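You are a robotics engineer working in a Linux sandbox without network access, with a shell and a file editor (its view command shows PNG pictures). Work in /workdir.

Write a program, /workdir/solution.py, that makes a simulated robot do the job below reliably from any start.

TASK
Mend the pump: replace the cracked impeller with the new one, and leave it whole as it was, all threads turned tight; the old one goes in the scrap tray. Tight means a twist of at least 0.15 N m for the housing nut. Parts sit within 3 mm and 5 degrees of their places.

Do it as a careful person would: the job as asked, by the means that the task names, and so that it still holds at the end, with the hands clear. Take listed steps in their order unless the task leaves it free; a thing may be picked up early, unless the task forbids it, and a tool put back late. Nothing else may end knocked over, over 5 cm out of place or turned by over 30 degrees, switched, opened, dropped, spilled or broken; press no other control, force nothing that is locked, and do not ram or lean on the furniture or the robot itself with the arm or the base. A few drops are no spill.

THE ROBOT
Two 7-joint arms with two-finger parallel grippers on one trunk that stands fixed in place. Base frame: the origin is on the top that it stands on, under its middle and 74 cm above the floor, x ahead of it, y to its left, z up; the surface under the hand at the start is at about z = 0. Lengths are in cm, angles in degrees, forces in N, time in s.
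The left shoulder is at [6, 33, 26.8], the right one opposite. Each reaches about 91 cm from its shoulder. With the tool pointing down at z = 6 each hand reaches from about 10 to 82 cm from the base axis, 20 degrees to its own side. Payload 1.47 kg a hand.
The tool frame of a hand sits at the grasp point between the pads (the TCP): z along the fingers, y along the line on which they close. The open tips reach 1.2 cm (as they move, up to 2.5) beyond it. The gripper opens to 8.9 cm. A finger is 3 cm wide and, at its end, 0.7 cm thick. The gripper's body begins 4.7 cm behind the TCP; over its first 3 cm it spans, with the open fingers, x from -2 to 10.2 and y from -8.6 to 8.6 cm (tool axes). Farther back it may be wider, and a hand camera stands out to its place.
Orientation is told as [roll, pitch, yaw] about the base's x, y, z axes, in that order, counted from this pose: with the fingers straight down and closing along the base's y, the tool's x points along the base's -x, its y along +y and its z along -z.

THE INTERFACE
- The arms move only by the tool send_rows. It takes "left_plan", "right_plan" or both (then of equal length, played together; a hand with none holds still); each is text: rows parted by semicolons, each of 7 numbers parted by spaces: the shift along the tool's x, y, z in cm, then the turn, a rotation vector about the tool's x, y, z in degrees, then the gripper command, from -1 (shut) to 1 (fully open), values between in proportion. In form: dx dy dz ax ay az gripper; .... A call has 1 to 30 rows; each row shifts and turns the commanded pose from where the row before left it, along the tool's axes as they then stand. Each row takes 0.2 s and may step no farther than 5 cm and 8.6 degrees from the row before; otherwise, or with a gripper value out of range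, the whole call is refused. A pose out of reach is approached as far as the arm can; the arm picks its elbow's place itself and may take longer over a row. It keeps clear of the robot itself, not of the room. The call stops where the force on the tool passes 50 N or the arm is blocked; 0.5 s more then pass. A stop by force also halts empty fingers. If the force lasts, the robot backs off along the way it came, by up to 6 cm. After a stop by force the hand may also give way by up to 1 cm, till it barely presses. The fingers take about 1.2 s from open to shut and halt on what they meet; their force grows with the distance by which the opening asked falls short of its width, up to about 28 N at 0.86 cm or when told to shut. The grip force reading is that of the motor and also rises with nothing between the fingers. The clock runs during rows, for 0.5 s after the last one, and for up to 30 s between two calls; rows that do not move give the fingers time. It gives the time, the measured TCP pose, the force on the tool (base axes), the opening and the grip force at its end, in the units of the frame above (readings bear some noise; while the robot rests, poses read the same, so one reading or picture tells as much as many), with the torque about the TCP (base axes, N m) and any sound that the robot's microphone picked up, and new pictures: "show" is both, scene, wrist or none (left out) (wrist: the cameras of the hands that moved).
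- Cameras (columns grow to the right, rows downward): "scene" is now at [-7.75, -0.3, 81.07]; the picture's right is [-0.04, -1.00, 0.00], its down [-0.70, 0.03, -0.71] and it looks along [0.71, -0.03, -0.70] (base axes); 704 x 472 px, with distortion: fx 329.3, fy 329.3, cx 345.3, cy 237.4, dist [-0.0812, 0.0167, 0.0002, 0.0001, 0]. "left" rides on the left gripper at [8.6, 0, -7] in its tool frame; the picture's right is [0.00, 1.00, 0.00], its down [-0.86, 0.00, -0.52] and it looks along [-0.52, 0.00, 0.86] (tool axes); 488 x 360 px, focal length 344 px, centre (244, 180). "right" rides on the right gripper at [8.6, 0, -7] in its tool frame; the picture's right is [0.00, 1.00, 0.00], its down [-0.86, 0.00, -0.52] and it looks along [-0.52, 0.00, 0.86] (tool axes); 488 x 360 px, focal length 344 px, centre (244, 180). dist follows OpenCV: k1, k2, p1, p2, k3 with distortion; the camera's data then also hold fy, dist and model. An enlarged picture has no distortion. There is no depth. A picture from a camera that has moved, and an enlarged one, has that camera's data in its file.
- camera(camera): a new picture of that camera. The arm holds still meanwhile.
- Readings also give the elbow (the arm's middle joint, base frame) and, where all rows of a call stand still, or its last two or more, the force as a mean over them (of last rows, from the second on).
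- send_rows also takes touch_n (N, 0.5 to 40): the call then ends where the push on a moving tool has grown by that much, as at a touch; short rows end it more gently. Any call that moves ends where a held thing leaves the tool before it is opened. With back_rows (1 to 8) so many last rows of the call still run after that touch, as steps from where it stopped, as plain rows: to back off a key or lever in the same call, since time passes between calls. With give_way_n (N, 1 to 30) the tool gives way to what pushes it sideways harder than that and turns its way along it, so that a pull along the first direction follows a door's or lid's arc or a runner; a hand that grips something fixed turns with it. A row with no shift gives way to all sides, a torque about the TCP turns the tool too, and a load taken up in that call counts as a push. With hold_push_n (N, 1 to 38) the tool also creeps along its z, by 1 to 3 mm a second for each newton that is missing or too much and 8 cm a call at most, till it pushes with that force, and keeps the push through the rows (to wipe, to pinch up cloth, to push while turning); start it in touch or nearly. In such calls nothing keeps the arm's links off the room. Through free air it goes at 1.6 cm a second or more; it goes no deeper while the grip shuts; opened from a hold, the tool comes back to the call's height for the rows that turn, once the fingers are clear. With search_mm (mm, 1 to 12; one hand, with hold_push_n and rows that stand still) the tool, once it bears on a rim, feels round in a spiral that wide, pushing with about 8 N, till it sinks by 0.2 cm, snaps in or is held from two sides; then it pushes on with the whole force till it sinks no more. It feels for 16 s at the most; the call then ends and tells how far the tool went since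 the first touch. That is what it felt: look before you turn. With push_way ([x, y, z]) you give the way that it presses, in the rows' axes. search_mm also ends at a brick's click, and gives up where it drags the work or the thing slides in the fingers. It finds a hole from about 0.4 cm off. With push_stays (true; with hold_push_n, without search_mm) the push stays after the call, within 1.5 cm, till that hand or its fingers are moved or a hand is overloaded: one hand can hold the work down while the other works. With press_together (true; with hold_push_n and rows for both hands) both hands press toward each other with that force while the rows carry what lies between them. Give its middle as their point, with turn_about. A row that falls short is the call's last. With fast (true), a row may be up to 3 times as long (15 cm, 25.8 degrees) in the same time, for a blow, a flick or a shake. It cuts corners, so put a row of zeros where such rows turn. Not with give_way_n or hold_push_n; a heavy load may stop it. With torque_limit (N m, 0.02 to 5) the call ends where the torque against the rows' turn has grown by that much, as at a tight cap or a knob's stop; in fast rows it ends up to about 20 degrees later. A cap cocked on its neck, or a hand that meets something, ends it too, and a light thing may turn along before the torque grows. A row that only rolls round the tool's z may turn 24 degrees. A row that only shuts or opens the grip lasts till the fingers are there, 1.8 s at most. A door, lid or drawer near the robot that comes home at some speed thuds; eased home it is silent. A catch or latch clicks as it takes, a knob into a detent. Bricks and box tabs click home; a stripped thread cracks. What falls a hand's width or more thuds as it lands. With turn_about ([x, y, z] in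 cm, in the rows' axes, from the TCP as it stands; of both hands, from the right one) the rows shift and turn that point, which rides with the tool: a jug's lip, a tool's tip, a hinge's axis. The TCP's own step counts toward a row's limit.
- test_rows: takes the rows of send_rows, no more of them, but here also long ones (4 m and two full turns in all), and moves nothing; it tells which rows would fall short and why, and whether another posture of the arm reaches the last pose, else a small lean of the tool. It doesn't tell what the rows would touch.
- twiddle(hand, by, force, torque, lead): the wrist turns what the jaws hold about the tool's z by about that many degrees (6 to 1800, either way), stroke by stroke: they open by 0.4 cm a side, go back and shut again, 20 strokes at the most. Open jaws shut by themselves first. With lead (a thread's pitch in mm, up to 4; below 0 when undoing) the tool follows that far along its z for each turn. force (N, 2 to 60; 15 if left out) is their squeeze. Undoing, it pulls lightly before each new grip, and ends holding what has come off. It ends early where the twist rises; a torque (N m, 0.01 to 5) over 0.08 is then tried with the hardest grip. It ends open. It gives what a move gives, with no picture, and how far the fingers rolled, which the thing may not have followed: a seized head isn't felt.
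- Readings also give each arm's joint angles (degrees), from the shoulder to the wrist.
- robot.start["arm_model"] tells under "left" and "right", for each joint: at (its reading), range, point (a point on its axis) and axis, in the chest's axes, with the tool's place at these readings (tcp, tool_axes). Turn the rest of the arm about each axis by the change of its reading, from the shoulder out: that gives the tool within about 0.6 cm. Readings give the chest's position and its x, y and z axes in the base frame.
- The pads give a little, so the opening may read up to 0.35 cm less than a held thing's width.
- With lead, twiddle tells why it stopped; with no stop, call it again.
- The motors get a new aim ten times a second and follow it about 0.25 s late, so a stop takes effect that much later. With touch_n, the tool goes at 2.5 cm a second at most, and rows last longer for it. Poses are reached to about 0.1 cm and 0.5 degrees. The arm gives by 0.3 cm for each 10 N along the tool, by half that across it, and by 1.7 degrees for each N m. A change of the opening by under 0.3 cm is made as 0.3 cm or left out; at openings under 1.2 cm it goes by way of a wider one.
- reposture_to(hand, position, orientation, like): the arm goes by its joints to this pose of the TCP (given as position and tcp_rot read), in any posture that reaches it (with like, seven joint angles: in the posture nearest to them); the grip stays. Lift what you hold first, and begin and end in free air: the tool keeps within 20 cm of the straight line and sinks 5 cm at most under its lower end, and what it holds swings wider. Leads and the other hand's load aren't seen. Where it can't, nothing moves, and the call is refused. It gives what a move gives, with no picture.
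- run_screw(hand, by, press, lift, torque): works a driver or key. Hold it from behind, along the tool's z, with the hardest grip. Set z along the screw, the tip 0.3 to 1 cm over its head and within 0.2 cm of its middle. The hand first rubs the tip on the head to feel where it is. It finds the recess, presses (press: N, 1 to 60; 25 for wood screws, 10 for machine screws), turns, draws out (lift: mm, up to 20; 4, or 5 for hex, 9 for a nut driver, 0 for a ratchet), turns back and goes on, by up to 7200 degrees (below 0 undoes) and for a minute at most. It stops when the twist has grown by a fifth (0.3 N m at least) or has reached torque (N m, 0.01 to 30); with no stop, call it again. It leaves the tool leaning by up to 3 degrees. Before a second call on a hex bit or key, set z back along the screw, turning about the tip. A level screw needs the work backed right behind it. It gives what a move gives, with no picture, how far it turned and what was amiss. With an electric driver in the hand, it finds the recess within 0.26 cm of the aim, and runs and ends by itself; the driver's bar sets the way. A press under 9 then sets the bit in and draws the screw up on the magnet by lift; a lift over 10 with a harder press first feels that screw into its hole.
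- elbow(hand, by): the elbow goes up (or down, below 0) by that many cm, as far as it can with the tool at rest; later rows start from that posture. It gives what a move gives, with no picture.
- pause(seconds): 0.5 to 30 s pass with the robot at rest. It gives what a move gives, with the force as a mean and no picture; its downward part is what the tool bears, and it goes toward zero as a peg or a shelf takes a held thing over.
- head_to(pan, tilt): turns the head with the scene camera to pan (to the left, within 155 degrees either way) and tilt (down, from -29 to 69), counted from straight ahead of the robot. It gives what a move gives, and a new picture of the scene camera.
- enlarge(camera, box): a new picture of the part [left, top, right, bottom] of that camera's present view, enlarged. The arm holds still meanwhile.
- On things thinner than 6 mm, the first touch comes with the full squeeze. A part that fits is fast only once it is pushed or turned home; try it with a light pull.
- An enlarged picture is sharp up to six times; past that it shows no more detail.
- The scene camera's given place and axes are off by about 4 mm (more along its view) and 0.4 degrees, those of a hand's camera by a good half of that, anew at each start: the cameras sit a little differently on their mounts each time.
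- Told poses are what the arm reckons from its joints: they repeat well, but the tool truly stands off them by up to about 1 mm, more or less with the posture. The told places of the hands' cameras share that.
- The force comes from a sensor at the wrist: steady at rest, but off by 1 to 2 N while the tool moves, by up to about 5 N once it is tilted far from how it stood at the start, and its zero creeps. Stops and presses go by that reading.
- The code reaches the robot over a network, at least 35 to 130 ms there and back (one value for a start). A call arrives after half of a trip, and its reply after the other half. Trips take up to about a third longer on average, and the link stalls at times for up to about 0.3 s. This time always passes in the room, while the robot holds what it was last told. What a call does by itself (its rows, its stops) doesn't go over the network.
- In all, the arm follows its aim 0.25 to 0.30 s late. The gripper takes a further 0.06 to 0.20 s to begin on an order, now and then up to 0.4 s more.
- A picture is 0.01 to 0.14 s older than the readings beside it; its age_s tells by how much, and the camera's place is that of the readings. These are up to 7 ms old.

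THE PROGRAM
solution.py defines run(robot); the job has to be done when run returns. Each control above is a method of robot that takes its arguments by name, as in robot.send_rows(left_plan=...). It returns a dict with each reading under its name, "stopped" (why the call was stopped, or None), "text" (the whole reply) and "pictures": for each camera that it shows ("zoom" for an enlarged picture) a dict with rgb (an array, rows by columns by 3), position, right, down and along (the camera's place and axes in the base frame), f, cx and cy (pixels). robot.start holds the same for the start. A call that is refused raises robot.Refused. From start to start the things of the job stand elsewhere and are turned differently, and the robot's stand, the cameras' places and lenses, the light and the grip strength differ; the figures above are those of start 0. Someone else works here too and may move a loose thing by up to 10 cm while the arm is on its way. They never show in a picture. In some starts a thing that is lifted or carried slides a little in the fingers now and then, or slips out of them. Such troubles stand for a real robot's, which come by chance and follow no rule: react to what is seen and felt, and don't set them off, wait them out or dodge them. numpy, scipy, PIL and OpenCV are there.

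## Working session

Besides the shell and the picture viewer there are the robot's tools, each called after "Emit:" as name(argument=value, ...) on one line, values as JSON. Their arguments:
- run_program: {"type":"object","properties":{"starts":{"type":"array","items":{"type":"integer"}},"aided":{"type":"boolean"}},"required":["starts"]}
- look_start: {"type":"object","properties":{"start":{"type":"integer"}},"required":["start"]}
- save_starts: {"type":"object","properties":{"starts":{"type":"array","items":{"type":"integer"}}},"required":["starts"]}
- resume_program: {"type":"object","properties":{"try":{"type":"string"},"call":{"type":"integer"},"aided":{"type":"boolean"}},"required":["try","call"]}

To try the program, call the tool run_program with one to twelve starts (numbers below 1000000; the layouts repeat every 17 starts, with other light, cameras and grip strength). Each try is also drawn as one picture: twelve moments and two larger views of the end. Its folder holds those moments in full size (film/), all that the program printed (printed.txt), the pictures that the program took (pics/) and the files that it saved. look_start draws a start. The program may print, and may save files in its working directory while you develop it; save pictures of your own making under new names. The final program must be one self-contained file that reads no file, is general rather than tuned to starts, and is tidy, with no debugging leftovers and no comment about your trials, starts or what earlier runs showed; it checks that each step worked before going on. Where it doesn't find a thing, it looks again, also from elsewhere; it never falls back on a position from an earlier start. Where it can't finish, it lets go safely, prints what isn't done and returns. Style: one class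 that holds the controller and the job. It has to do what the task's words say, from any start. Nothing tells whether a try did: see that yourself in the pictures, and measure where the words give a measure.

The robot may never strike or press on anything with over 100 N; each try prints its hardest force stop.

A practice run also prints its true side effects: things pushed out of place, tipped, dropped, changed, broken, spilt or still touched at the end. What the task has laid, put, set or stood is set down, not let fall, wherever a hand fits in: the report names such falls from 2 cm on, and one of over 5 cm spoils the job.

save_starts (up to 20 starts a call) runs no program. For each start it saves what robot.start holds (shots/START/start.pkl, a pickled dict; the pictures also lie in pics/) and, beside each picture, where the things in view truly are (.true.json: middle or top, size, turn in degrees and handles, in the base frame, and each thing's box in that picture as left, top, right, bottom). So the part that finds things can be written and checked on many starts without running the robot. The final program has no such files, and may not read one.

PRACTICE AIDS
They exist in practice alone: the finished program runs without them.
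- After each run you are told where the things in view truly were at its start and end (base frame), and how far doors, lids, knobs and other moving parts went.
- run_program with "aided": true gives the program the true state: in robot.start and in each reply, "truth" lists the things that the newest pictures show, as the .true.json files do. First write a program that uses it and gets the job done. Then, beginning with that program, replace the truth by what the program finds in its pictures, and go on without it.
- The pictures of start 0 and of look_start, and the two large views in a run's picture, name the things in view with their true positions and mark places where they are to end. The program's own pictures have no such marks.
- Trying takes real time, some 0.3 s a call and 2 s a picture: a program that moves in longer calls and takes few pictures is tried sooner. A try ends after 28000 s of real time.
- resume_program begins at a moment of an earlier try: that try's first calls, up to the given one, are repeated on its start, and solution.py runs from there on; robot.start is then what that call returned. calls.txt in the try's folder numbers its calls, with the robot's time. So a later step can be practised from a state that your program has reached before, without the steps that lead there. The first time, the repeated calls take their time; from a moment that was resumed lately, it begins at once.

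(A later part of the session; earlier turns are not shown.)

```bash
cd /workdir && sed -n 1,520p src/job.py
```

```text
# ---------------------------------------------------------------- the controller and the job

class PumpMender:
    """A step that has to be taken again raises LookupError; one that can't be done, RuntimeError."""

    def __init__(self, robot):
        self.robot, self.state = robot, dict(robot.start)
        self.aim, self.opening, self.lens, self.mount = {}, {}, {}, {}
        for hand, side in SIDE.items():
            place, roll = np.array(self.state[hand + '_position']), self.state[hand + '_joint angles'][6]
            self.aim[hand] = self.measured(hand, middle_yaw(hand, place) + side * roll)
            self.opening[hand] = self.state[hand + '_width']
            self.lens[hand] = view_of(robot.start['pictures'][hand]), self.aim[hand]
        self.hand = None            # the hand in the work area; the other is parked
        self.worker = None          # the hand that works on the pump
        self.held = None            # the name of what the hand holds
        self.grasp = None           # its pose in the hand's frame
        self.lying = {}             # where the loose things were last seen
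        self.fitted = {'old impeller', 'housing', *NUTS}
        self.stud = dict(zip(NUTS, STUDS))
        self.veer = 0               # turns the preferred yaw, so that each attempt comes from another side
        self.grid = ground(MAP_MIDDLE, BOARD_TOP, MAP_HALF, CELL)
        self.board_room = self.free_room = self.scene = None

    # ---- moving

    def call(self, control, **arguments):
        reply = getattr(self.robot, control)(**arguments)
        self.state.update(reply)
        return reply

    def measured(self, hand, yaw_near=None):
        rotation = Rotation.from_euler('xyz', self.state[hand + '_tcp_rot'], degrees=True).as_matrix()
        return pose_of(np.array(self.state[hand + '_position'], float), rotation,
                       self.aim[hand][3] if yaw_near is None else yaw_near)

    def reading(self, name):
        return np.array(self.state[self.hand + '_' + name])

    @property
    def pose(self):
        return self.aim[self.hand]

    @property
    def held_pose(self):
        return compose(self.measured(self.hand), self.grasp)

    def send(self, poses, **options):
        """Leads the hand through the poses; tells whether it got to the last."""
        hand = self.hand
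        for first in range(0, len(poses), 30):
            part = [self.pose, *poses[first:first + 30]]
            reply = self.call('send_rows', **{hand + '_plan': rows_text(part, self.opening[hand])}, **options)
            short = bool(reply['stopped']) or 'out of reach' in reply['text']
            self.aim[hand] = self.measured(hand, part[len(part) // 2][3]) if short else part[-1]
            if self.held and self.reading('width') < .6 * kind(self.held)['width']:
                self.lose(self.held, self.held_pose, 'slipped out of the fingers')
            if short:
                return False
        return True

    def lose(self, name, pose, how):
        """Notes that the part is no longer where it was taken to be."""
        self.held, self.lying[name] = None, pose
        self.fitted.discard(name)
        raise LookupError('the %s %s' % (name, how))

    def move(self, goal, step=3., **options):
        return self.send(line(self.pose, goal, step), **options)

    def push(self, rise):
        """A small step up or down that gives way to what pushes the hand sideways; gives the upward force."""
        self.move(self.pose + [*(.015 * self.reading('wrist_force')[:2]), rise, 0, 0, 0], .15)
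        return self.reading('wrist_force')[2]

    def roll_to(self, yaw, degrees=23.9, **options):
        return self.send(line(self.pose, pose_at(self.pose, self.pose[2], yaw, self.pose[4:]), 1, degrees), **options)

    def grip(self, width):
        self.opening[self.hand] = width
        self.send([self.pose])
        return float(self.reading('width'))

    def reaches(self, poses):
        poses = [self.pose, *poses]
        poses = [poses[k] for k in np.linspace(0, len(poses) - 1, min(len(poses), 25)).round().astype(int)]
        plan = {self.hand + '_plan': rows_text(poses, self.opening[self.hand])}
        return 'short' not in self.robot.test_rows(**plan)['text']

    def way_to(self, goal):
        """Poses that lead to the goal, if need be by way of a place with room to turn; None if there are none."""
        hand, step = self.hand, 3. if self.held else 4.5
        before, after = (carried_to(hand, pose, OPEN_PLACE, TRAVEL + 5) for pose in (self.pose, goal))
        detour = route(hand, self.pose, before, step) + line(before, after, step) + route(hand, after, goal, step)
        return next(filter(self.reaches, (route(hand, self.pose, goal, step), detour)), None)

    def try_go(self, goal):
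        poses = self.way_to(goal)
        if not poses or not self.send(poses):
            return False
        self.aim[self.hand] = goal + .7 * (self.measured(self.hand) - goal)
        return True

    def go(self, goal):
        if not self.try_go(goal):
            raise LookupError('the %s hand did not get through' % self.hand)

    def park(self):
        if self.hand:
            place = shoulder(self.hand)[:2] + 30 * heading(50 * SIDE[self.hand])
            self.go(carried_to(self.hand, self.pose, place, PARKED))

    def use(self, hand):
        if hand != self.hand:
            self.park()
            self.hand = hand
        if hand not in self.mount:
            self.calibrate()

    # ---- choosing places

    def on_map(self, layer, points):
        cells = np.round((np.asarray(points)[..., :2] - self.grid[0, 0, :2]) / CELL).astype(int)
        return layer[tuple(np.moveaxis(np.clip(cells, 0, len(layer) - 1), -1, 0))]

    def ground_at(self, points):
        return np.where(self.on_map(self.board_room, points) > 0, BOARD_TOP, 0.)

    def room_at(self, points, but):
        return np.min([np.full(len(points), 50.)] + [gaps(kind(name)['bulk'], pose, points)
                                                     for name, pose in self.lying.items() if name != but], 0)

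    def cost(self, goal, name):
        """How badly the hand fits there when it is opened for the named thing."""
        points = hand_points(kind(name)['opening']) @ axes(goal).T + goal[:3]
        tight = np.maximum(1.2 - self.room_at(points, name), 0) ** 2 \
            + np.maximum(2 - self.on_map(self.free_room, points), 0) * (points[:, 2] < 28) / 4 \
            + np.maximum(self.ground_at(points) + .1 - points[:, 2], 0) * 10
        return tight.sum() + strain(self.hand, goal) + tilt(goal) / 10

    def choose(self, goals, name, yaw=None, extra=0.):
        """The best of the goals that the hand can reach, or None. It prefers that yaw, else the present one."""
        goals = [wound(self.hand, goal) for goal in goals]
        yaw = (self.pose[3] if yaw is None else yaw) + self.veer
        costs = np.array([self.cost(goal, name) + abs(goal[3] - yaw) / 300 for goal in goals]) + extra
        return next((goals[k] for k in np.argsort(costs)[:15] if costs[k] < 25 and self.way_to(goals[k])), None)

    def hands_for(self, place):
        """The hands that might reach the place, the fitter first."""
        if self.held:
            return [self.hand]
        costs = {hand: place_strain(hand, place) + 3 * (hand != self.worker) for hand in SIDE}
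        return [hand for hand in sorted(SIDE, key=costs.get) if costs[hand] < min(costs.values()) + 40]

    def free_spots(self, name):
        """Places on the board where the part can stand, the best first."""
        radius, cells = kind(name)['radius'], self.grid[::4, ::4].reshape(-1, 3)
        cells = cells[(self.on_map(self.board_room, cells) > min(radius, 3.5) + 1.5)
                      & (self.on_map(self.free_room, cells) > radius + 1)]
        room = self.room_at(cells + [0, 0, .3], name) - radius
        if 'tray' in self.lying:
            room[gaps(TRAY, self.lying['tray'], cells + UP) < 0] = 0
        costs = [np.maximum(5 - gap, 0) ** 2 / 2 + apart(cell, self.lying['pump']) / 5
                 + sum(place_strain(hand, cell) for hand in (self.hand, self.worker))
                 for cell, gap in zip(cells, room)]
        return [cells[k] for k in np.argsort(costs) if room[k] > 1]

    # ---- looking

    def look(self, middle, radius):
        """An enlarged view from the hand's camera of what lies within the radius of a point."""
        pose, (lens, taken_at) = self.measured(self.hand), self.lens[self.hand]
        point = axes(taken_at) @ ((middle - pose[:3]) @ axes(pose)) + taken_at[:3]
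        return view_of(self.enlarge(self.hand, lens, point, radius), self.mount.get(self.hand, np.zeros(6)),
                       [(fingers(self.reading('width')), pose)])

    def look_at(self, name, guess, radius):
        """A view of where the thing may be, which knows what stands in the way."""
        part = kind(name)
        view = self.look(backed(guess, .6 * part['height'])[:3], part['radius'] + radius)
        if self.held and name != self.held:
            view['covers'].append((kind(self.held)['shape'], self.held_pose))
        if name == 'pump':
            view['covers'] += [(kind(other)['bulk'], self.seat_pose(other))
                               for other in self.fitted if 'impeller' in other]
        elif name != 'tray' and 'tray' in self.lying:
            view['covers'].append((TRAY_BULK[1:], self.lying['tray']))
        return view

    def enlarge(self, camera, view, point, radius):
        size = np.array(view['rgb'].shape[1::-1]) / 2
        half = size * np.clip(view['f'] * radius / np.linalg.norm(point - view['eye']) / size[1], 1 / 6, 1)
        middle = np.clip(project(view, point), half, 2 * size - half)
        box = [int(round(edge)) for edge in (*(middle - half), *(middle + half))]
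        return self.call('enlarge', camera=camera, box=box)['pictures']['zoom']

    def shape_of(self, name):
        if name != 'pump':
            return kind(name)['shape']
        parts = [part for part in sorted(self.fitted) if 'impeller' not in part]
        return BARE_PUMP + [prism for part in parts for prism in shifted(kind(part)['shape'], *self.seat(part))]

    def seat(self, name):
        return (self.stud[name], NUT_SEAT) if name in NUTS else (np.zeros(2), PLATE_TOP)

    def seat_pose(self, name):
        return compose(self.lying['pump'], pose_at(*self.seat(name)))

    def match(self, view, name, guesses, radius, swing=360, free=FLAT):
        """The pose of the named thing near one of the guesses, and the share of its edges that confirm it."""
        shape, part = self.shape_of(name), kind(name)
        step, extent = 20 / min(part['radius'], 5), radius + part['radius']
        count = min(swing, part['period'] / 2) // step
        best = guesses[0], 0.
        for guess in guesses:
            poses = [guess + [0, 0, 0, yaw, 0, 0] for yaw in np.arange(-count, count + 1) * step]
            for _, pose in best_matches(view, shape, poses, radius, .06 if extent < 5 else .1 if extent < 12 else .16)[:3]:
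                best = max(best, fit([view], shape, pose, free)[:2], key=lambda found: found[1])
            if best[1] > .88:
                break
        return best

    def survey(self):
        """Maps the board and the free table round it from the head's camera."""
        self.park()
        for head in (None, (0, 60), (0, 42), (35, 55), (-35, 55)):
            reply = self.call('head_to', pan=head[0], tilt=head[1]) if head else self.call('camera', camera='scene')
            self.scene = view_of(reply['pictures']['scene'])
            hue, saturation, value = seen = colours(self.scene, self.grid)
            green = patches(morphed(coloured('board', *seen), cv2.MORPH_OPEN, 3))
            if green and green[0].sum() * CELL ** 2 > 700:
                break
        else:
            raise RuntimeError("the kit's board is not in sight")
        board = morphed(hull(green[0]), cv2.MORPH_DILATE, 3)
        rim = morphed(board, cv2.MORPH_DILATE, 17) & ~board & (value > 0)
        table = (np.abs(hue - np.median(hue[rim])) < 9) & (saturation > .65 * np.median(saturation[rim]))
        free = morphed(table | morphed(board, cv2.MORPH_DILATE, 5), cv2.MORPH_CLOSE, 3)
        for patch in patches(~free):
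            free |= patch & (patch.sum() * CELL ** 2 < 100)
        free = next(patch for patch in patches(free) if patch[board].any())
        self.board_room, self.free_room = room_within(board), room_within(free | (self.grid[..., 0] < 14))

    def sightings(self, view, name):
        """Places where the view shows the thing's colour in about its size, the likeliest first."""
        fine = ground(MAP_MIDDLE, BOARD_TOP + 1, MAP_HALF, CELL / 2)
        mask = coloured(name, *colours(view, fine))
        mask &= self.on_map(self.board_room if name == 'pump' else self.free_room, fine) > 0
        mask = morphed(morphed(mask, cv2.MORPH_CLOSE, 3), cv2.MORPH_OPEN, 7 if name == 'pump' else 3)
        area, found = np.pi * kind(name)['radius'] ** 2, []
        for patch in patches(mask):
            share = patch.sum() * (CELL / 2) ** 2 / area
            if .04 < share < 4:
                found.append((abs(np.log(share)), fine[patch].mean(0)))
        return [place for _, place in sorted(found, key=lambda item: item[0])]

    def spot_from_head(self, name):
        """Finds the pump or the tray in the head's camera; tells whether it did."""
        for place in self.sightings(self.scene, name)[:3]:
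            view = view_of(self.enlarge('scene', self.scene, place, 15))
            pose, quality = self.match(view, name, [pose_at(place, BOARD_TOP)], 7)
            if quality > .35:
                self.lying[name] = pose
                return True
        return False

    def find_pump(self):
        self.survey()
        if not self.spot_from_head('pump'):
            self.call('head_to', pan=self.veer / 5, tilt=55)
            raise LookupError('the pump is not in sight')

    def calibrate(self):
        """Finds how the hand's camera truly sits, from views of the pump all round."""
        views, poses = [], []
        self.opening[self.hand] = 8.9
        turns = np.linspace(-135, 135, 6) + middle_yaw(self.hand, self.lying['pump'])
        for k, yaw in enumerate(turns if self.pose[3] < turns.mean() else turns[::-1]):
            pump = self.lying['pump']
            if self.try_go(pose_at(pump[:2] + 2.5 * heading(yaw + 90 * (k % 3 - 1)), TRAVEL + 3 * (k % 2), yaw)):
                view = self.look_at('pump', pump, 0)
                pose, quality = self.match(view, 'pump', [pump], 3, 12)
                if quality > .4:
                    views, poses, self.lying['pump'] = views + [view], poses + [pose], pose
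        if len(views) > 2:
            pose, quality, mount = fit(views, self.shape_of('pump'), np.mean(poses, 0), FLAT,
                                       (.5, .3, .15, .08, .05), calibrate=True)
            if quality > .6:
                self.lying['pump'], self.mount[self.hand] = pose, mount
                return
        self.find_pump()
        raise LookupError('the views of the pump do not agree')

    def see_pump(self, yaw):
        """Measures the pump from above, looking past what the hand holds."""
        for radius, height in ((2, 22), (12, 27), (2, 22)):
            pump = self.lying['pump']
            self.go(pose_at(pump[:2] + 3 * heading(yaw), height, yaw))
            pose, quality = self.match(self.look_at('pump', pump, radius - 2), 'pump', [pump], radius, 4 * radius)
            if quality > .6:
                self.lying['pump'] = pose
                if radius == 2:
                    return
        self.find_pump()
        raise LookupError('the pump is not where it was seen')

    def see_held(self):
        """Measures how the part sits in the fingers."""
        hand, guess = self.measured(self.hand), self.held_pose
        view = self.look_at(self.held, guess, 1.2)
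        pose, quality = self.match(view, self.held, [raised(guess, by) for by in (0, -.5, .5)], .8, 10, ALL)
        if np.linalg.norm(pose[4:] - hand[4:]) < 2.5:
            pose = fit([view], kind(self.held)['shape'], np.r_[pose[:4], hand[4:]], LEVEL)[0]
        if quality > .6:
            self.grasp = compose(inverse(hand), pose)

    def see_fitted(self, name):
        """The part's pose on or just over its seat, or None."""
        seat = self.seat_pose(name)
        pose, quality = self.match(self.look_at(name, seat, 1.5), name,
                                   [raised(seat, by) for by in (0, .6, 1.2, 1.9)], .6, free=ALL)
        return pose if quality > .6 and apart(pose, seat) < .6 and tilt(pose) < 10 else None

    def see_lying(self, name, guess, radius):
        """Measures a loose thing near the guess; tells whether it is there."""
        view = self.look_at(name, guess, radius + .5)
        if 'impeller' in name:
            leans = [guess[4:], *(17 * heading(np.arange(0, 360, 60)))]
            pose, quality = self.match(view, name, [pose_at(guess, guess[2], guess[3], lean) for lean in leans],
                                       radius, free=ALL)
        else:
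            pose, quality = self.match(view, name, [guess], radius)
        taken = any(apart(pose, at) < 1 for other, at in self.lying.items() if other in NUTS and other != name)
        if quality > .7 and not taken:
            self.lying[name] = pose
        return quality > .7 and not taken

    def inspect(self, name, place, yaw):
        """Takes a hand's camera over the place to look for the thing there."""
        guess = pose_at(place, self.ground_at(place), yaw)
        for hand in self.hands_for(guess):
            self.use(hand)
            goal = self.choose([leaned(hand, pose_at(guess, guess[2] + 15, yaw), by, guess[:3])
                                for yaw in range(0, 360, 30) for by in (-15, 0, 15, 30)], name)
            if goal is not None:
                if not self.held:
                    self.opening[hand] = 8.9
                self.go(goal)
                return self.see_lying(name, guess, 3)
        return False

    def look_round(self, name, last):
        """Looks for the thing to all sides from over the pump, first toward where it was."""
        pump = self.lying['pump']
        for yaw in bearing(last[:2] - pump[:2]) + self.veer + np.array([0, 60, -60, 120, -120, 180]):
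            if self.try_go(wound(self.hand, pose_at(pump, 28, yaw))):
                view = view_of(self.call('camera', camera=self.hand)['pictures'][self.hand], self.mount[self.hand])
                for place in self.sightings(view, name)[:4]:
                    if self.see_lying(name, pose_at(place, self.ground_at(place), last[3]), 2 + kind(name)['radius'] / 2):
                        return True
        return False

    def find(self, name):
        """Finds a loose thing: where it was, else from over the pump, else from the head."""
        known = name in self.lying
        last = self.lying.pop(name, pose_at((0, 0), 0))
        if known and apart(last, self.lying['pump']) < 7 and name != 'tray':
            self.use(self.worker)
            self.see_pump(self.work_yaw(name, range(0, 360, 30)))
            if self.see_fitted(name) is not None:
                self.fitted.add(name)
                raise LookupError('the %s is on the pump' % name)
        if known and self.inspect(name, last, last[3]):
            return
        self.use(self.hand if self.held else self.worker)
        if self.look_round(name, last):
            return
        self.survey()
        if not any(self.inspect(name, place, last[3]) for place in self.sightings(self.scene, name)[:3]):
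            raise LookupError('the %s is not in sight' % name)

    # ---- taking and putting

    def close_on(self, name, goal, pose):
        """Lowers the open hand round the part, which has that pose, and grips it."""
        clear = self.move(backed(goal, .3), 1.5, touch_n=6) and self.move(goal, .3, touch_n=6)
        if not clear or abs(self.grip(0) - kind(name)['width']) > .35:
            self.grip(kind(name)['opening'])
            self.move(backed(goal, 5))
            self.lose(name, pose, 'was missed by the fingers')
        self.held, self.grasp = name, compose(inverse(self.measured(self.hand)), pose)
        self.grasp[1] = 0

    def pick_up(self, name):
        if self.held == name:
            return
        self.find(name)
        part, pose = kind(name), self.lying[name]
        yaws = range(0, 360, 45 if 'impeller' in name else 20)
        for hand in self.hands_for(pose):
            self.use(hand)
            holds = [pose_at((0, 0), part['grip'], yaw) for yaw in yaws]
            at_seat = [strain(hand, wound(hand, compose(self.seat_pose(name), hold))) for hold in holds]
            leans = (-20, -10, 0, 10, 20)
            goal = self.choose([leaned(hand, compose(pose, hold), by, backed(pose, part['height'] / 2)[:3])
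                                for hold in holds for by in leans], name,
                               extra=np.repeat(at_seat, len(leans)) * (name == 'housing' and hand == self.worker))
            if goal is not None:
                break
        else:
            raise LookupError('no hand finds a way to the %s' % name)
        self.opening[hand] = part['opening']
        self.go(backed(goal, 5.5))
        if not self.see_lying(name, pose, 1) or apart(self.lying[name], pose) > 1:
            raise LookupError('the %s is not where it was seen' % name)
        goal += np.r_[self.lying[name][:3] - pose[:3], 0, 0, 0]
        self.go(backed(goal, 4))
        self.close_on(name, goal, self.lying[name])
        del self.lying[name]
        self.move(raised(goal, 3), 1)

    def let_go(self, opening):
        pose, self.held = self.held_pose, None
        self.grip(opening)
        self.move(backed(self.pose, 4.5), 1.5)
        return pose

    def set_down(self, places):
        """Stands the held part on the best of the places that the hand can reach."""
        name, part = self.held, kind(self.held)
        self.see_held()
        holds = [compose(pose_at(place, place[2], yaw), inverse(self.grasp))
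                 for place in places for yaw in range(0, 360, 30)]
        leans = (0, 10, 20, 30) if 'impeller' in name else (0,)
        goal = self.choose([raised(leaned(self.hand, hold, by, compose(hold, self.grasp)[:3]),
                                   part['radius'] * np.sin(np.radians(by))) for hold in holds for by in leans], name)
        if goal is None:
            raise LookupError('the %s hand finds no place for the %s' % (self.hand, name))
        self.go(raised(goal, 5.5))
        if self.move(raised(goal, 1), .5, touch_n=2.5) and not self.move(raised(goal, -1.5), .1, touch_n=2):
            self.lying[name] = self.let_go(part['width'] + 1.3)
        else:
            self.move(raised(goal, 5.5))
            self.free_room[np.linalg.norm(self.grid[..., :2] - goal[:2], axis=2) < 5] = 0
            raise LookupError('the place for the %s is not as it was seen' % name)

    def set_aside(self):
        self.set_down(self.free_spots(self.held)[:4])

    def fetch(self, name):
        """Gets the part squarely into the working hand."""
        self.pick_up(name)
        self.see_held()
        if self.hand != self.worker or tilt(self.grasp) > 6:
            self.set_aside()
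            self.pick_up(name)

    # ---- working on the pump

    def work_yaw(self, name, turns, extra=0.):
        """The hand's best yaw at the part's seat, of these turns from the pump's."""
        seat = self.seat_pose(name)
        goal = self.choose([pose_at(seat, seat[2] + kind(name)['grip'], seat[3] + by) for by in turns],
                           'pump', middle_yaw(self.hand, seat), extra)
        if goal is None:
            raise LookupError('the %s hand finds no way to the pump' % self.hand)
        return goal[3]

    def grip_yaw(self, name):
        """The hand's yaw for a fitted part: by the impeller, the fingers have to pass between the studs."""
        if 'impeller' in name:
            return self.work_yaw(name, range(0, 360, 60), np.array([0, 4, 4] * 2))
        return self.work_yaw(name, range(0, 360, 20))

    def grip_fitted(self, name):
        """Grips a part where it sits on the pump."""
        self.use(self.worker)
        self.opening[self.hand] = kind(name)['width'] + 1.5
        yaw = self.grip_yaw(name)
        self.see_pump(yaw)
        seat = self.seat_pose(name)
        goal = pose_at(seat, seat[2] + kind(name)['grip'], yaw)
        self.go(raised(goal, 5))
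        seen = self.see_fitted(name)
        if seen is None and not self.veer:
            raise LookupError('the %s is not seen on the pump' % name)
        gap = 0 if seen is None or seen[2] - seat[2] < .2 else seen[2] - seat[2]
        self.go(raised(goal, gap + 3))
        self.close_on(name, raised(goal, gap), raised(seat, gap))

    def foot_height(self):
        """How high the held part's foot is over its seat."""
        return self.held_pose[2] - self.seat_pose(self.held)[2]

    def roll_range(self):
        """The least and the greatest yaw that the hand can roll to from here."""
        pose, middle = self.pose, middle_yaw(self.hand, self.pose)
        return [next((yaw for yaw in np.linspace(middle + way * ROLL, pose[3], 10)
                      if self.reaches(line(pose, pose_at(pose, pose[2], yaw + 6 * way), 1, 12))), pose[3])
                for way in (-1, 1)]

    def regrip(self, yaw, rise):
        """Opens the fingers round the nut, rolls them to that yaw and grips it anew. Gives the idle twist."""
        name, self.held = self.held, None
        self.grip(3.2)
        self.move(pose_at(self.seat_pose(name), self.pose[2] + rise, self.pose[3]))
        self.roll_to(yaw)
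        idle = self.twist()
        self.held, self.grasp = name, pose_at((0, 0), self.grasp[2])
        self.grip(0)
        return idle

    def twist(self):
        return float(self.reading('wrist_torque')[2])

    def unscrew(self, name):
        """Turns the held nut until a light pull lifts it off its stud."""
        low, high = self.roll_range()
        rise = 0
        for _ in range(40):
```

```bash
cd /workdir && sed -n 520,740p src/job.py
```

```text
        for _ in range(40):
            self.regrip(low, rise)
            self.roll_to(high)
            start, rise = self.pose, PITCH * (self.pose[3] - low) / 360
            if self.foot_height() + rise > .5:
                if self.move(raised(start, 1.2), .15, touch_n=6):
                    return
                self.move(start)
            if self.foot_height() > 1.5:
                break
        self.let_go(3.4)
        raise LookupError('the %s does not come off' % name)

    def pull_off(self, name):
        """Draws the held part straight up until it is free."""
        start = self.pose
        for _ in range(20):
            force = self.push(.3)
            if self.foot_height() > 2.6 or force < -44:
                break
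        if force < -8:
            self.move(start, .2, touch_n=40)
            self.let_go(kind(name)['opening'])
            raise LookupError('the %s does not come off' % name)

    def take_off(self, name):
        """Gets the part off the pump and into the hand."""
        if name in self.fitted:
            if not self.held:
                self.grip_fitted(name)
            if name in NUTS:
                self.unscrew(name)
            else:
                self.pull_off(name)
            self.fitted.remove(name)
        self.pick_up(name)

    def put_on(self, name, entry, sunk):
        """Lines the part up over its seat at the entry height and feeds it on until it is below the other."""
        self.fetch(name)
        if name == 'housing':
            yaw = self.work_yaw(name, np.array([0, 120, 240]) - self.grasp[3], np.array([0, 6, 6]))
        else:
            yaw = self.grip_yaw(name)
        self.see_pump(yaw)
        for height in (entry + 2.5, entry + .8, entry):
            self.see_held()
            target = raised(self.seat_pose(name), height)
            target[3] = nearest(target[3], yaw + self.grasp[3], {'housing': 120, 'new impeller': 15}.get(name, 1))
            over = compose(target, inverse(self.grasp))
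            self.go(over)
        if not self.move(raised(self.pose, -entry - .5), .1, touch_n=2 if name in NUTS else 4):
            if self.foot_height() > sunk:
                self.send([self.pose] * 10, hold_push_n=5, search_mm=3)
                self.aim[self.hand] = self.measured(self.hand)
            if self.foot_height() < sunk:
                self.fitted.add(name)
                return
        self.move(raised(over, 3), .5)
        raise LookupError('the %s does not find its seat' % name)

    def check_seated(self, name):
        """Makes sure that the part sits home; if it doesn't, it is taken off for another attempt."""
        for _ in range(2):
            self.opening[self.hand] = 8.9
            self.see_pump(self.work_yaw(name, range(0, 360, 30)))
            seat = self.seat_pose(name)
            self.go(pose_at(seat, seat[2] + kind(name)['grip'] + 4.5, self.pose[3]))
            seen = self.see_fitted(name)
            if seen is not None and seen[2] - seat[2] < .25:
                return
            self.veer += 70
        self.take_off(name)
        raise LookupError('the %s did not sit home' % name)

    def press_home(self, name):
        """Presses the part down with the shut finger tips."""
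        seat = self.seat_pose(name)
        over = pose_at(seat, seat[2] + kind(name)['height'] + finger_reach(0) + 2.5, self.pose[3])
        self.go(over)
        self.grip(0)
        if not self.move(raised(over, -3), .15, touch_n=4):
            for _ in range(25):
                if self.push(-.25) > 36:
                    break
        self.move(over, .5)

    def run_down(self, name):
        """Turns the held nut down until it bears on the housing."""
        low, high = self.roll_range()
        axis = self.held_pose
        for yaw in (min(high, max(self.pose[3], low + 150)), low):
            by = yaw - self.pose[3]
            self.send([spun(self.pose, part, axis) for part in np.linspace(0, by, int(abs(by) / 8) + 2)[1:]],
                      torque_limit=.2)
        rise = -PITCH * 150 / 360
        for _ in range(40):
            idle = self.regrip(high, rise)
            self.roll_to(low, 16, torque_limit=.2)
            rise = -PITCH * (high - self.pose[3]) / 360
            if self.twist() - idle > SNUG or self.pose[3] > low + 10:
                if self.tighten(low, high):
                    return
            if self.foot_height() < -.5:
                break
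        self.let_go(3.4)
        raise LookupError('the %s does not get tight' % name)

    def tighten(self, low, high):
        """Turns the nut on in small steps while feeling the twist; tells whether it is tight."""
        idle, most = self.regrip(high, 0), 0
        for yaw in np.arange(high - 8, max(low, high - 110), -8):
            self.roll_to(yaw)
            most = max(most, self.twist() - idle)
            if most > ENOUGH:
                break
        return most > TIGHT

    # ---- the job

    def get_ready(self):
        for self.hand in SIDE:
            self.park()
        self.find_pump()
        self.spot_from_head('tray')
        for place in self.sightings(self.scene, 'new impeller')[:1]:
            self.lying['new impeller'] = pose_at(place, self.ground_at(place))
        self.worker = min(SIDE, key=lambda hand: max(
            abs(apart(self.lying[name], shoulder(hand)) - 48) for name in ('pump', 'tray') if name in self.lying))
        self.use(self.worker)

    def remove(self, name):
        self.take_off(name)
        self.set_aside()

    def scrap(self, name):
        self.take_off(name)
        self.find('tray')
        tray = self.lying['tray']
        self.set_down([tray[:3] + .4 * UP])
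        if not self.see_lying(name, pose_at(self.lying[name], tray[2] + .4, self.lying[name][3]), 2):
            self.find(name)
        if gaps(TRAY, tray, self.lying[name][None, :3] * [1, 1, 0] + (tray[2] + 1.4) * UP)[0] > -1.3:
            raise LookupError('the %s is not in the tray' % name)

    def fit_impeller(self, name):
        if name not in self.fitted:
            self.put_on(name, 2.5, 2.25)
            for _ in range(20):
                if self.push(-.25) > 36 or self.foot_height() < .15:
                    break
            self.move(self.measured(self.hand), .3)
            self.let_go(6.4)
        self.press_home(name)
        self.check_seated(name)

    def fit_housing(self, name):
        if name not in self.fitted:
            self.put_on(name, 2.8, .3)
            self.let_go(4.4)
        self.check_seated(name)

    def screw_on(self, name):
        if name not in self.fitted:
            self.put_on(name, 1.7, .75)
        elif not self.held:
            self.grip_fitted(name)
        self.run_down(name)
        self.let_go(3.4)
        self.check_seated(name)

    def steps(self):
        return [('find the kit', self.get_ready)] \
            + [('take off the ' + name, self.remove, name) for name in (*NUTS, 'housing')] \
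            + [('put the old impeller in the scrap tray', self.scrap, 'old impeller'),
               ('fit the new impeller', self.fit_impeller, 'new impeller'),
               ('put the housing back', self.fit_housing, 'housing')] \
            + [('screw the %s tight' % name, self.screw_on, name) for name in NUTS] \
            + [('take the hands clear', self.park)]

    def attempt(self, task, step, *arguments):
        """Takes the step, again if it goes wrong; tells whether it got done."""
        for count in range(ATTEMPTS):
            self.veer = 55 * ((count + 1) // 2) * (-1) ** count
            try:
                step(*arguments)
                return True
            except (LookupError, self.robot.Refused) as trouble:
                print('To %s: %s.' % (task, trouble))
            except RuntimeError as trouble:
                print('To %s: %s.' % (task, trouble))
                break
        return False

    def withdraw(self):
        """Lets go of what the hand holds where it is safe, and takes the hand clear."""
        if self.held in self.fitted:
            self.let_go(kind(self.held)['opening'])
        elif self.held:
            self.set_aside()
        self.park()

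    def mend(self):
        steps = self.steps()
        while steps and self.attempt(*steps[0]):
            steps.pop(0)
        if steps:
            self.attempt('let go and withdraw', self.withdraw)
            print('Not done: %s.' % '; '.join(step[0] for step in steps))
        else:
            print('The pump is mended.')


def run(robot):
    PumpMender(robot).mend()
```

```bash
cd /workdir && cat dev/build.py dev/shim.py dev/ed.py dev/tw.py dev/lib.py dev/x1.py dev/x2.py; ls runs
```

```text
import sys, base64, zlib, argparse
p = argparse.ArgumentParser(); p.add_argument('--final', action='store_true'); p.add_argument('--ck'); p.add_argument('--first', type=int, default=0); p.add_argument('--last', type=int, default=99); p.add_argument('--extra'); p.add_argument('--watch', default='')
a = p.parse_args()
s = ''.join(open(f'/workdir/src/{f}.py').read() for f in ('geo', 'shapes', 'vision', 'job'))
if not a.final:
    s += '\nRESUME = %r\nFIRST, LAST = %d, %d\nWATCH = %r\n' % (base64.b64encode(zlib.compress(open(a.ck, 'rb').read())).decode() if a.ck else None, a.first, a.last, a.watch.split())
    s += open('/workdir/dev/shim.py').read()
    if a.extra: s += open(a.extra).read()
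compile(s, 'solution.py', 'exec')
open('/workdir/solution.py', 'w').write(s)


# ================= development shim (not part of the final program)
import pickle, traceback, os, time, sys
np.set_printoptions(precision=2, suppress=True, linewidth=200)
_log = open('log.txt', 'w'); _n = [0]; _pic = [0]; _seen = set()
def L(*a):
    _log.write(' '.join(str(np.round(x, 3)) if isinstance(x, (float, np.floating)) else str(x) for x in a) + '\n'); _log.flush()
class Spy:
    def __init__(s, robot): s.r = robot; s.start = robot.start; s.Refused = robot.Refused; s.m = None; s.truth = robot.start.get('truth')
    def __getattr__(s, name):
        def f(**k):
            r = getattr(s.r, name)(**k); _n[0] += 1
            if r.get('truth') and name in ('enlarge', 'camera'):
                t = r['truth']; t = t['things'] if isinstance(t, dict) else t
                now = ['%s %s t%s y%s' % (x['name'], x['centre'], x.get('tilt'), x.get('yaw')) for x in t if 'centre' in x]
                new = [x for x in now if x not in _seen]; _seen.update(new)
                if new: L('    TRUTH', '; '.join(new))
            if name in ('enlarge', 'camera'): return r
            h = k.get('hand') or ('left' if 'left_plan' in k else 'right')
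            skip = ('left_', 'right_', 'chest', 'head', 'clock', 'right joints', 'left joints', 'stops so far')
            extra = [l.replace('the force on the tool changed by as much as was asked; the commanded pose now lies on the row', 'TOUCH|').split('|')[0][:200] for l in r['text'].split('\n') if l and not l.startswith(skip)]
            if name == 'test_rows':
                if 'short' in r['text']: L('   test', extra)
                return r
            o = {a: b for a, b in k.items() if 'plan' not in a and a != 'hand'}
            L('  ', _n[0], name[:4], r['clock'], h[0], r[h+'_position'], r[h+'_tcp_rot'], 'F', r[h+'_wrist_force'], 'Tz', r[h+'_wrist_torque'][2], 'w', r[h+'_width'], 'j7', r[h+'_joint angles'][6], ('foot %.2f' % (compose(pose_of(np.array(r[h+'_position']), Rotation.from_euler('xyz', r[h+'_tcp_rot'], degrees=True).as_matrix()), s.m.grasp)[2] - s.m.seat_pose(s.m.held)[2])) if s.m and s.m.held else '', o or '', extra or '')
            return r
        return f
def _wrap(name, show=False):
    f = getattr(PumpMender, name)
    def g(self, *a, **k):
        L('>', name, *[x for x in a if isinstance(x, (str, float, int))])
        r = f(self, *a, **k)
        if name == 'see_held': L('    grasp', self.grasp)
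        if name == 'calibrate': L('    mount', self.mount[self.hand])
        if name == 'foot_height': L('    foot', float(r))
        if name == 'choose': L('    goal', r, 'cost', float(self.cost(r, a[1])) if r is not None else '')
        if name in ('roll_range', 'tighten', 'see_fitted'): L('    ->', name, np.array(r))
        return r
    setattr(PumpMender, name, g)
for _name in vars(PumpMender).copy():
    if _name in 'see_held calibrate choose put_on see_pump find pick_up set_down let_go survey roll_range tighten see_fitted look_round inspect check_seated press_home run_down unscrew pull_off'.split() + WATCH: _wrap(_name)
_match = PumpMender.match
def _m(self, view, name, guesses, radius, *a, **k):
    t = time.time(); pose, q = _match(self, view, name, guesses, radius, *a, **k); guess = guesses[0]
    _pic[0] += 1
    L('    match', _pic[0], name, 'r', radius, pose, 'q %.2f' % q, 'moved', pose[:3]-guess[:3], '%.1fs' % (time.time()-t))
    keep = {a: b for a, b in view.items() if a not in ('image', 'rgb')}
    keep['jpg'] = cv2.imencode('.jpg', view['rgb'], [1, 97])[1]
    with open('fits.pkl', 'ab') as f: pickle.dump(dict(n=_pic[0], view=keep, name=name, shape=self.shape_of(name), guess=guess, pose=pose, q=q, radius=radius, grasp=self.grasp, held=self.held, hand=self.measured(self.hand) if self.hand else None), f)
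    return pose, q
PumpMender.match = _m
def _save(m, k):
    d = {a: b for a, b in vars(m).items() if a not in ('robot', 'state', 'scene', 'grid')}
    d['lens'] = {h: ({a: b for a, b in v.items() if a not in ('image', 'rgb')}, p) for h, (v, p) in m.lens.items()}
    for a in ('board_room', 'free_room'):
        if d[a] is not None: d[a] = np.packbits(d[a] > 0)
    pickle.dump(d, open('ck%02d.pkl' % k, 'wb'))
def run(robot):
    spy = Spy(robot)
    if RESUME:
        import base64, zlib
        m = PumpMender.__new__(PumpMender); vars(m).update(pickle.loads(zlib.decompress(base64.b64decode(RESUME))))
        m.robot, m.state, m.grid, m.scene = spy, dict(robot.start), ground(MAP_MIDDLE, BOARD_TOP, MAP_HALF, CELL), None
        for v, _ in m.lens.values(): v['rgb'] = np.zeros((360, 488, 3), np.uint8)
        n = len(m.grid)
        for a in ('board_room', 'free_room'): setattr(m, a, room_within(np.unpackbits(getattr(m, a))[:n*n].reshape(n, n)))
    else:
        m = PumpMender(spy)
    spy.m = m
    try:
        DRIVE(m)
    except Exception as e:
        L('EXC', traceback.format_exc()); print('EXC', repr(e), traceback.format_exc()[-300:] if not isinstance(e, (RuntimeError, LookupError)) or isinstance(e, (KeyError, IndexError)) else '')
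    print('end', m.state['clock'])
_print = print
def print(*a):
    _print(*a); L('PRINT', *a)
    e = sys.exc_info()[1]
    if isinstance(e, (KeyError, IndexError)): _print(traceback.format_exc()[-500:])
def DRIVE(m):
    for k, step in enumerate(m.steps()):
        if k < FIRST: continue
        if k > LAST: break
        L('== step', k, step[0], 'call', _n[0], 'clock', m.state['clock']); _save(m, k)
        if not m.attempt(*step): print('GAVE UP', k); break
def sub(path, a, b):
    path = '/workdir/src/%s.py' % path
    s = open(path).read(); assert s.count(a) == 1, (path, a, s.count(a)); open(path, 'w').write(s.replace(a, b))
def method(name, text, path='job'):
    """Replaces the def of that name (up to the next def, comment rule or class end)."""
    import re
    path = '/workdir/src/%s.py' % path
    s = open(path).read()
    m = re.search(r'^( *)def %s\(.*?(?=\n+(?:\1def |\1@|\1# ----|def |# ----|[A-Z_]+[ ,].*=)|\n*\Z)' % name, s, re.S | re.M)
    assert m, name
    open(path, 'w').write(s[:m.start()] + text.strip('\n') + s[m.end():] if text else s[:m.start()] + s[m.end():].lstrip('\n'))
import re, sys
# torque traces of the screwing steps
for d in sys.argv[1:]:
  print('#', d); on = False; out = []; last = None; total = 0
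  for l in open(d + '/log.txt'):
    if l.startswith('> run_down'): on = True; total = 0; last = None
    if l.startswith(('== step', 'PRINT', 'HOUSING')) and (on or not l.startswith('==')):
        print(' '.join(out)); out = []; print(l.strip()[:70], end=' : ')
    if not on: continue
    if l.startswith('> tighten'): out.append('| T:')
    if l.startswith('    -> tighten'): out.append(l.split()[-1] + '@%d' % total)
    if l.startswith('    -> see_fitted'): out.append('z' + l.split('[')[1].split()[2] if '[' in l else 'None')
    if l.startswith('> let_go'): last = None
    m = re.match(r'\s+(\d+) send \S+ (\w) \[.*?\] \[(.*?)\] F \[(.*?)\] Tz (\S+) w (\S+) j7 (\S+) (foot \S+)?(.*)', l)
    if m:
        j = float(m[7]) * (1 if m[2] == 'r' else -1)
        if m[8] and last is not None and abs(j - last) > 3:
            total += (j - last) * 1.074
            if 'torque_limit' in m[9]: out.append('<%d %d%s>' % (total, round(100 * float(m[5])), '!' if 'stopped' in m[9] else ''))
            elif not m[9].strip() and 'T:' in ' '.join(out) and abs(j - last) < 12: out.append('%d' % round(100 * float(m[5])))
        last = j
    if l.startswith('> put_on'): last = None
  print(' '.join(out))
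import json, glob, time, sys, os
from PIL import Image
for _f in ('geo', 'shapes', 'vision'):
    exec(compile(open(f'/workdir/src/{_f}.py').read(), f'/workdir/src/{_f}.py', 'exec'))
np.set_printoptions(precision=3, suppress=True, linewidth=160)
def load(path):
    c = json.load(open(path.replace('.png', '.json')))
    c['rgb'] = np.array(Image.open(path).convert('RGB'))
    return c
def draw(view, shape, pose, k=2, img=None, colour=(255, 0, 255)):
    im = cv2.resize(view['rgb'], None, fx=k, fy=k, interpolation=cv2.INTER_CUBIC) if img is None else img
    p, _ = seen_edges(view, shape, pose)
    for u, v in project(view, p @ axes(pose).T + pose[:3]) * k:
        cv2.circle(im, (int((u-.5)*8), int((v-.5)*8)), 7, colour, -1, cv2.LINE_AA, 3)
    return im
def sheet(ims, cols, out='/tmp/m.png'):
    h = max(i.shape[0] for i in ims); w = max(i.shape[1] for i in ims)
    S = np.zeros((h*((len(ims)+cols-1)//cols), w*cols, 3), np.uint8)
    for n, i in enumerate(ims): S[h*(n//cols):h*(n//cols)+i.shape[0], w*(n % cols):w*(n % cols)+i.shape[1]] = i
    Image.fromarray(S).save(out)
def audit(cases, names=None):
    """cases: (view, shape, pose). Per prism and rim: radial and height offsets of the picture's edges."""
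    acc = {}
    for v, S, p in cases:
        m = edge_marks(v, S, p, .12)
        if m is None: continue
        pts, px, ac, w = m
        R = axes(p); f = lambda q: ((project(v, q @ R.T + p[:3]) - px)*ac).sum(1)
        r0 = f(pts)
        for k, (o, b, t) in enumerate(S):
            side = np.roll(o, -1, 0)-o; L = np.linalg.norm(side, axis=1); n = side[:, ::-1]*[1, -1]/L[:, None]
            d = pts[:, :2] @ n.T - (n*o).sum(1); on = np.abs(d.max(1)) < 1e-4
            N = np.c_[n[d.argmax(1)], np.zeros(len(pts))]
            for tag, sel in (('top', np.abs(pts[:, 2]-t+.01) < 1e-4), ('bot', (np.abs(pts[:, 2]-b-.01) < 1e-4) & (t > b)), ('sil', (pts[:, 2] > b+.02) & (pts[:, 2] < t-.02))):
                i = on & sel
                if i.any(): acc.setdefault((names[k] if names else k, tag), []).append(np.c_[r0, (f(pts+.01*N)-r0)*100, (f(pts+[0, 0, .01])-r0)*100, w][i])
    for key, a in acc.items():
        a = np.vstack(a); x = np.zeros(2)
        for _ in range(10):
            w = a[:, 3]/(1+((a[:, 0]+a[:, 1:3] @ x)/.03)**2)
            x = -np.linalg.solve(a[:, 1:3].T*w @ a[:, 1:3]+np.eye(2)*.05, a[:, 1:3].T @ (w*a[:, 0]))
        print(key, len(a), 'dr %.3f dz %.3f' % tuple(x), 'inl %.2f w %.2f' % (np.mean((np.abs(a[:, 0]+a[:, 1:3] @ x) < .04) & (a[:, 3] > 0)), a[:, 3].mean()))
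import pickle
def fits(path):
    out = []
    with open(path + '/fits.pkl', 'rb') as f:
        while True:
            try: d = pickle.load(f)
            except EOFError: return out
            v = d['view']; v['rgb'] = cv2.imdecode(v['jpg'], 1)
            v['image'] = cv2.GaussianBlur(np.sqrt(np.float32(v['rgb']) + 10), (0, 0), .8)
            out.append(d)
def DRIVE(m):
    name = 'first nut'
    m.fetch(name)
    yaw = m.grip_yaw(name); m.see_pump(yaw)
    for height in (4, 2.3, 1.6):
        m.see_held()
        target = raised(m.seat_pose(name), height); target[3] = yaw + m.grasp[3]
        over = compose(target, inverse(pose_at(m.grasp, m.grasp[2], m.grasp[3])))
        m.go(over)
    m.move(over + [.12, .1, 0, 0, 0, 0])
    m.move(raised(m.pose, -1.6), .1, touch_n=2)
    r = m.call('send_rows', right_plan=rows_text([m.pose] * 11, 0), hold_push_n=5, search_mm=3)
    L(r['text'])
    m.aim[m.hand] = m.measured(m.hand)
    m.fitted.add(name)
    low, high = m.roll_range()
    m.roll_to(low, 8)
    rise = -.04
    total = yaw - low
    for k in range(10):
        m.regrip(high, rise); rise = -.08
        ts = []
        for y in np.linspace(high, low, 5 if k < 5 else 25)[1:]:
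            m.roll_to(y); ts.append('%d' % round(100 * m.reading('wrist_torque')[2]))
            if m.reading('wrist_torque')[2] > .2: break
        total += high - m.pose[3]
        print(round(total), ' '.join(ts))
        m.look(m.held_pose[:3], 3)
        if m.reading('wrist_torque')[2] > .2: break
    m.let_go(3.4)
    m.see_fitted(name)
_cs = PumpMender.check_seated
def _c(self, name):
    _cs(self, name)
    self.see_pump(self.pose[3])
    L('HOUSING', self.see_fitted('housing'))
PumpMender.check_seated = _c
002_start1
003_start9
004_start9
005_start9
006_start9
007_start9
008_start9
009_start9
010_start9
011_start0
011_start10
011_start11
011_start13
011_start14
011_start15
011_start16
011_start2
011_start3
011_start4
011_start5
011_start6
012_start0
012_start3
012_start9
013_start9
014_start9
015_start9
016_start9
017_start9
018_start9
019_start9
020_start0
020_start14
020_start3
020_start9
021_start0
022_start0
```

View /workdir/start0/pics/000_scene.png

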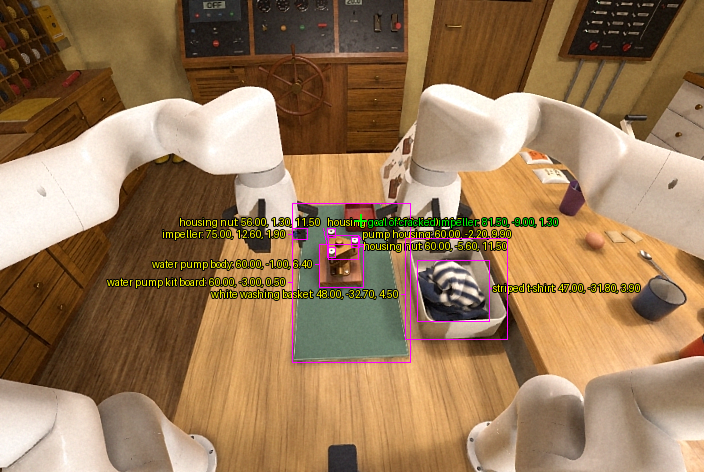

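```bash
cd /workdir && python3 dev/tw.py runs/021_start0 runs/022_start0 runs/020_start0 runs/020_start14 | cut -c1-900; ls runs/022_start0; cat runs/022_start0/printed.txt | head -30
```

```text
# runs/021_start0

PRINT 438 -2 -2 3 1 : 
PRINT 728 3 -2 1 0 : 
PRINT 1018 -1 1 0 1 : 
PRINT 1308 0 2 1 -2 : 
PRINT 1598 0 0 -2 2 : 
PRINT 1888 0 1 0 0 2 1 1 0 0 1 2 1 0 1 0 -3 1 -1 0 1 2 2 0 0 : 
PRINT 2178 0 2 1 1 0 0 1 2 1 1 0 3 -1 -2 0 1 1 0 0 5 3 14 16 31 : 
PRINT end 786.1 : 
# runs/022_start0
<149 2> <439 1> <729 2> <1019 2> <1309 2> <1599 -1>
PRINT To screw the first nut tight: the first nut does not get tight. : z10.95 <150 2> <440 -1> <727 -6!> <772 2!> | T: 14 16 22 29 True@804 z11.04 z10.45 z7.53
HOUSING [ 59.82  -0.94   7.53 -90.27   2.27   1.48] : 
== step 9 screw the second nut tight call 120 clock 888.0 : <147 2> <440 3> <733 2> <1025 -2> <1318 1> <1538 -4!> | T: 6 6 5 7 6 8 7 10 8 10 10 10 10 False@1642 <1840 -6!> | T: 3 7 10 11 12 10 9 12 18 11 13 13 12 False@1945 <1968 -8!> | T: 10 1 16 14 14 16 15 18 17 17 14 16 24 True@2073 z10.58 z7.49
HOUSING [ 59.81  -0.92   7.49 -90.72   0.83   1.15] : 
== step 10 screw the third nut tight call 252 clock 1055.7 : <150 4> <441 -1> <732 1> <1024 -1> <1316 3> <1608 -2> <1898 8> <1993 -5!> | T: 17 20 16 16 18 23 True@2041 z10.46 z7.41
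HOUSING [ 59.96  -1.01   7.41 -90.81  -0.29  -2.22] : 
== step 11 take the hands clear call 343 clock 1187.5 : 
PRINT end 1194.6 : 
# runs/020_start0
<150 2> <440 -3> <731 3> <1022 -3> <1312 0> <1603 -2> <1893 0> <2184 5> <2218 -6!> | T: 11 11 9 13 27 16 6 4 -6 21 23 24 22 19 14 9 False@2346 <2357 -1!> | T: 1 24 30 20 16 10 1 20 24 28 20 10 1 16 28 15 False@2484 <2487 -12!> | T: 14 3 4 28 23 19 16 3 -5 21 22 17 15 3 -5 29 False@2614 | T: 27 17 4 -2 25 25 21 16 10 0 21 25 21 19 7 1 False@2740 | T: 24 24 21 19 7 -5 31 24 20 18 13 -3 20 22 21 18 False@2866 <2888 9!> | T: 4 -5 22 26 21 18 7 -2 26 25 25 16 8 -2 23 26 False@3015 <3019 -7!> | T: 17 10 3 17 24 23 16 11 3 16 26 17 17 12 3 9 False@3145 | T: 27 19 0 3 13 25 19 20 15 4 -5 23 20 19 17 9 True@3273 z10.4
== step 9 screw the second nut tight call 969 clock 1263.8 : <150 1> <443 2> <736 2> <1027 9> <1117 -9!> | T: 6 6 12 5 11 6 7 8 5 13 15 7 6 5 14 12 False@1244 <1251 -6!> | T: 9 6 7 16 12 15 11 8 17 23 25 22 9 11 29 21 False@1376 <1381 -8!> | T: 14 8 1 0 24 22 25 21 12 4 4 25 21 13 8 5 False@1508 <1518 -7!> | T: -1 10 23 26 23 17 9 2 -1 29 18 14 12 7 -5 22 False@1645 | T: 17 14 7 -3 22 25 19 12 9 1 7 25 29 17 8 -1 True@1772 z11.15 z10.78
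== step 10 screw the third nut tight call 1260 clock 1596.6 : <152 1> <444 3> <735 -1> <1027 1> <1121 -5!> | T: 6 8 7 5 16 10 6 6 11 6 13 12 3 6 8 7 False@1247 <1348 5!> | T: 10 5 9 8 10 10 4 7 8 11 9 25 31 25 16 5 True@1474 z10.6
== step 11 take the hands clear call 1412 clock 1788.0 : 
PRINT end 1794.0 : 
# runs/020_start14
<154 -2> <460 0> <765 -3> <1070 -3> <1375 -3> <1680 -4> <1985 0> <2290 -2> <2367 -4!> | T: 4 -4 17 21 29 23 19 17 8 -3 18 23 27 16 9 -1 False@2500 | T: 21 21 17 15 10 -1 14 27 20 16 13 5 -7 24 23 18 False@2633 <2660 4!> | T: 8 -3 20 31 20 15 10 1 15 22 21 18 11 2 11 26 False@2793 | T: 18 13 2 -3 27 28 18 13 3 -7 26 31 18 13 4 -8 False@2927 | T: 20 19 14 5 -4 30 22 21 16 9 -2 14 21 28 15 12 False@3060 <3074 6!> | T: -6 23 23 18 15 8 -1 21 24 20 17 10 -2 19 31 22 False@3207 <3237 6!> | T: 13 1 15 25 22 18 12 3 -5 24 24 18 12 6 -7 25 False@3371 | T: 17 13 5 -6 26 24 20 16 6 -2 23 26 19 16 8 -2 False@3504 | T: 24 21 19 15 3 -5 25 21 19 15 7 -4 20 21 18 21 False@3636 <3657 6!> | T: 4 7 28 24 19 13 4 -9 33 26 21 14 5 -7 27 24 False@3790 | T: 15 7 -5 24 22 19 16 9 -3 17 24 20 18 9 -1 18 False@3924 | T: 20 16 9 1 16 27 19 20 5 1 13 25 20 17 11 5 False@4058 <4063 -6!> | T: 21 19 20 16 10 -2 18 23
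== step 9 screw the second nut tight call 1137 clock 1372.1 : <160 -1> <472 -2> <782 3> <871 -6!> | T: 11 19 10 16 16 17 12 8 1 13 15 9 2 23 31 25 False@1005 | T: 15 16 8 -3 38 True@1047 z10.94 z10.97 z11.
PRINT To screw the second nut tight: the second nut slipped out of the : z10.84
PRINT To screw the second nut tight: the second nut is on the pump. : z10.89 | T: 24 16 3 -6 39 True@41 z10.97 z11.31 z11.05
PRINT To screw the second nut tight: the second nut slipped out of the : z10.78
PRINT To screw the second nut tight: the second nut is on the pump. : z11.17 | T: 21 15 4 -6 36 True@42 z11.32 z11.28 z11.05
PRINT To screw the second nut tight: the second nut slipped out of the : 
PRINT To screw the second nut tight: the left hand did not get through : 
PRINT To screw the second nut tight: the second nut is not in sight. : 
PRINT To screw the second nut tight: the second nut is not in sight. : 
PRINT GAVE UP 9 : 
PRINT end 2319.7 : 
calls.txt
ck08.pkl
ck09.pkl
ck10.pkl
ck11.pkl
film
film.png
fits.pkl
log.txt
pics
printed.txt
solution.py
To screw the first nut tight: the first nut does not get tight.
end 1194.6
```

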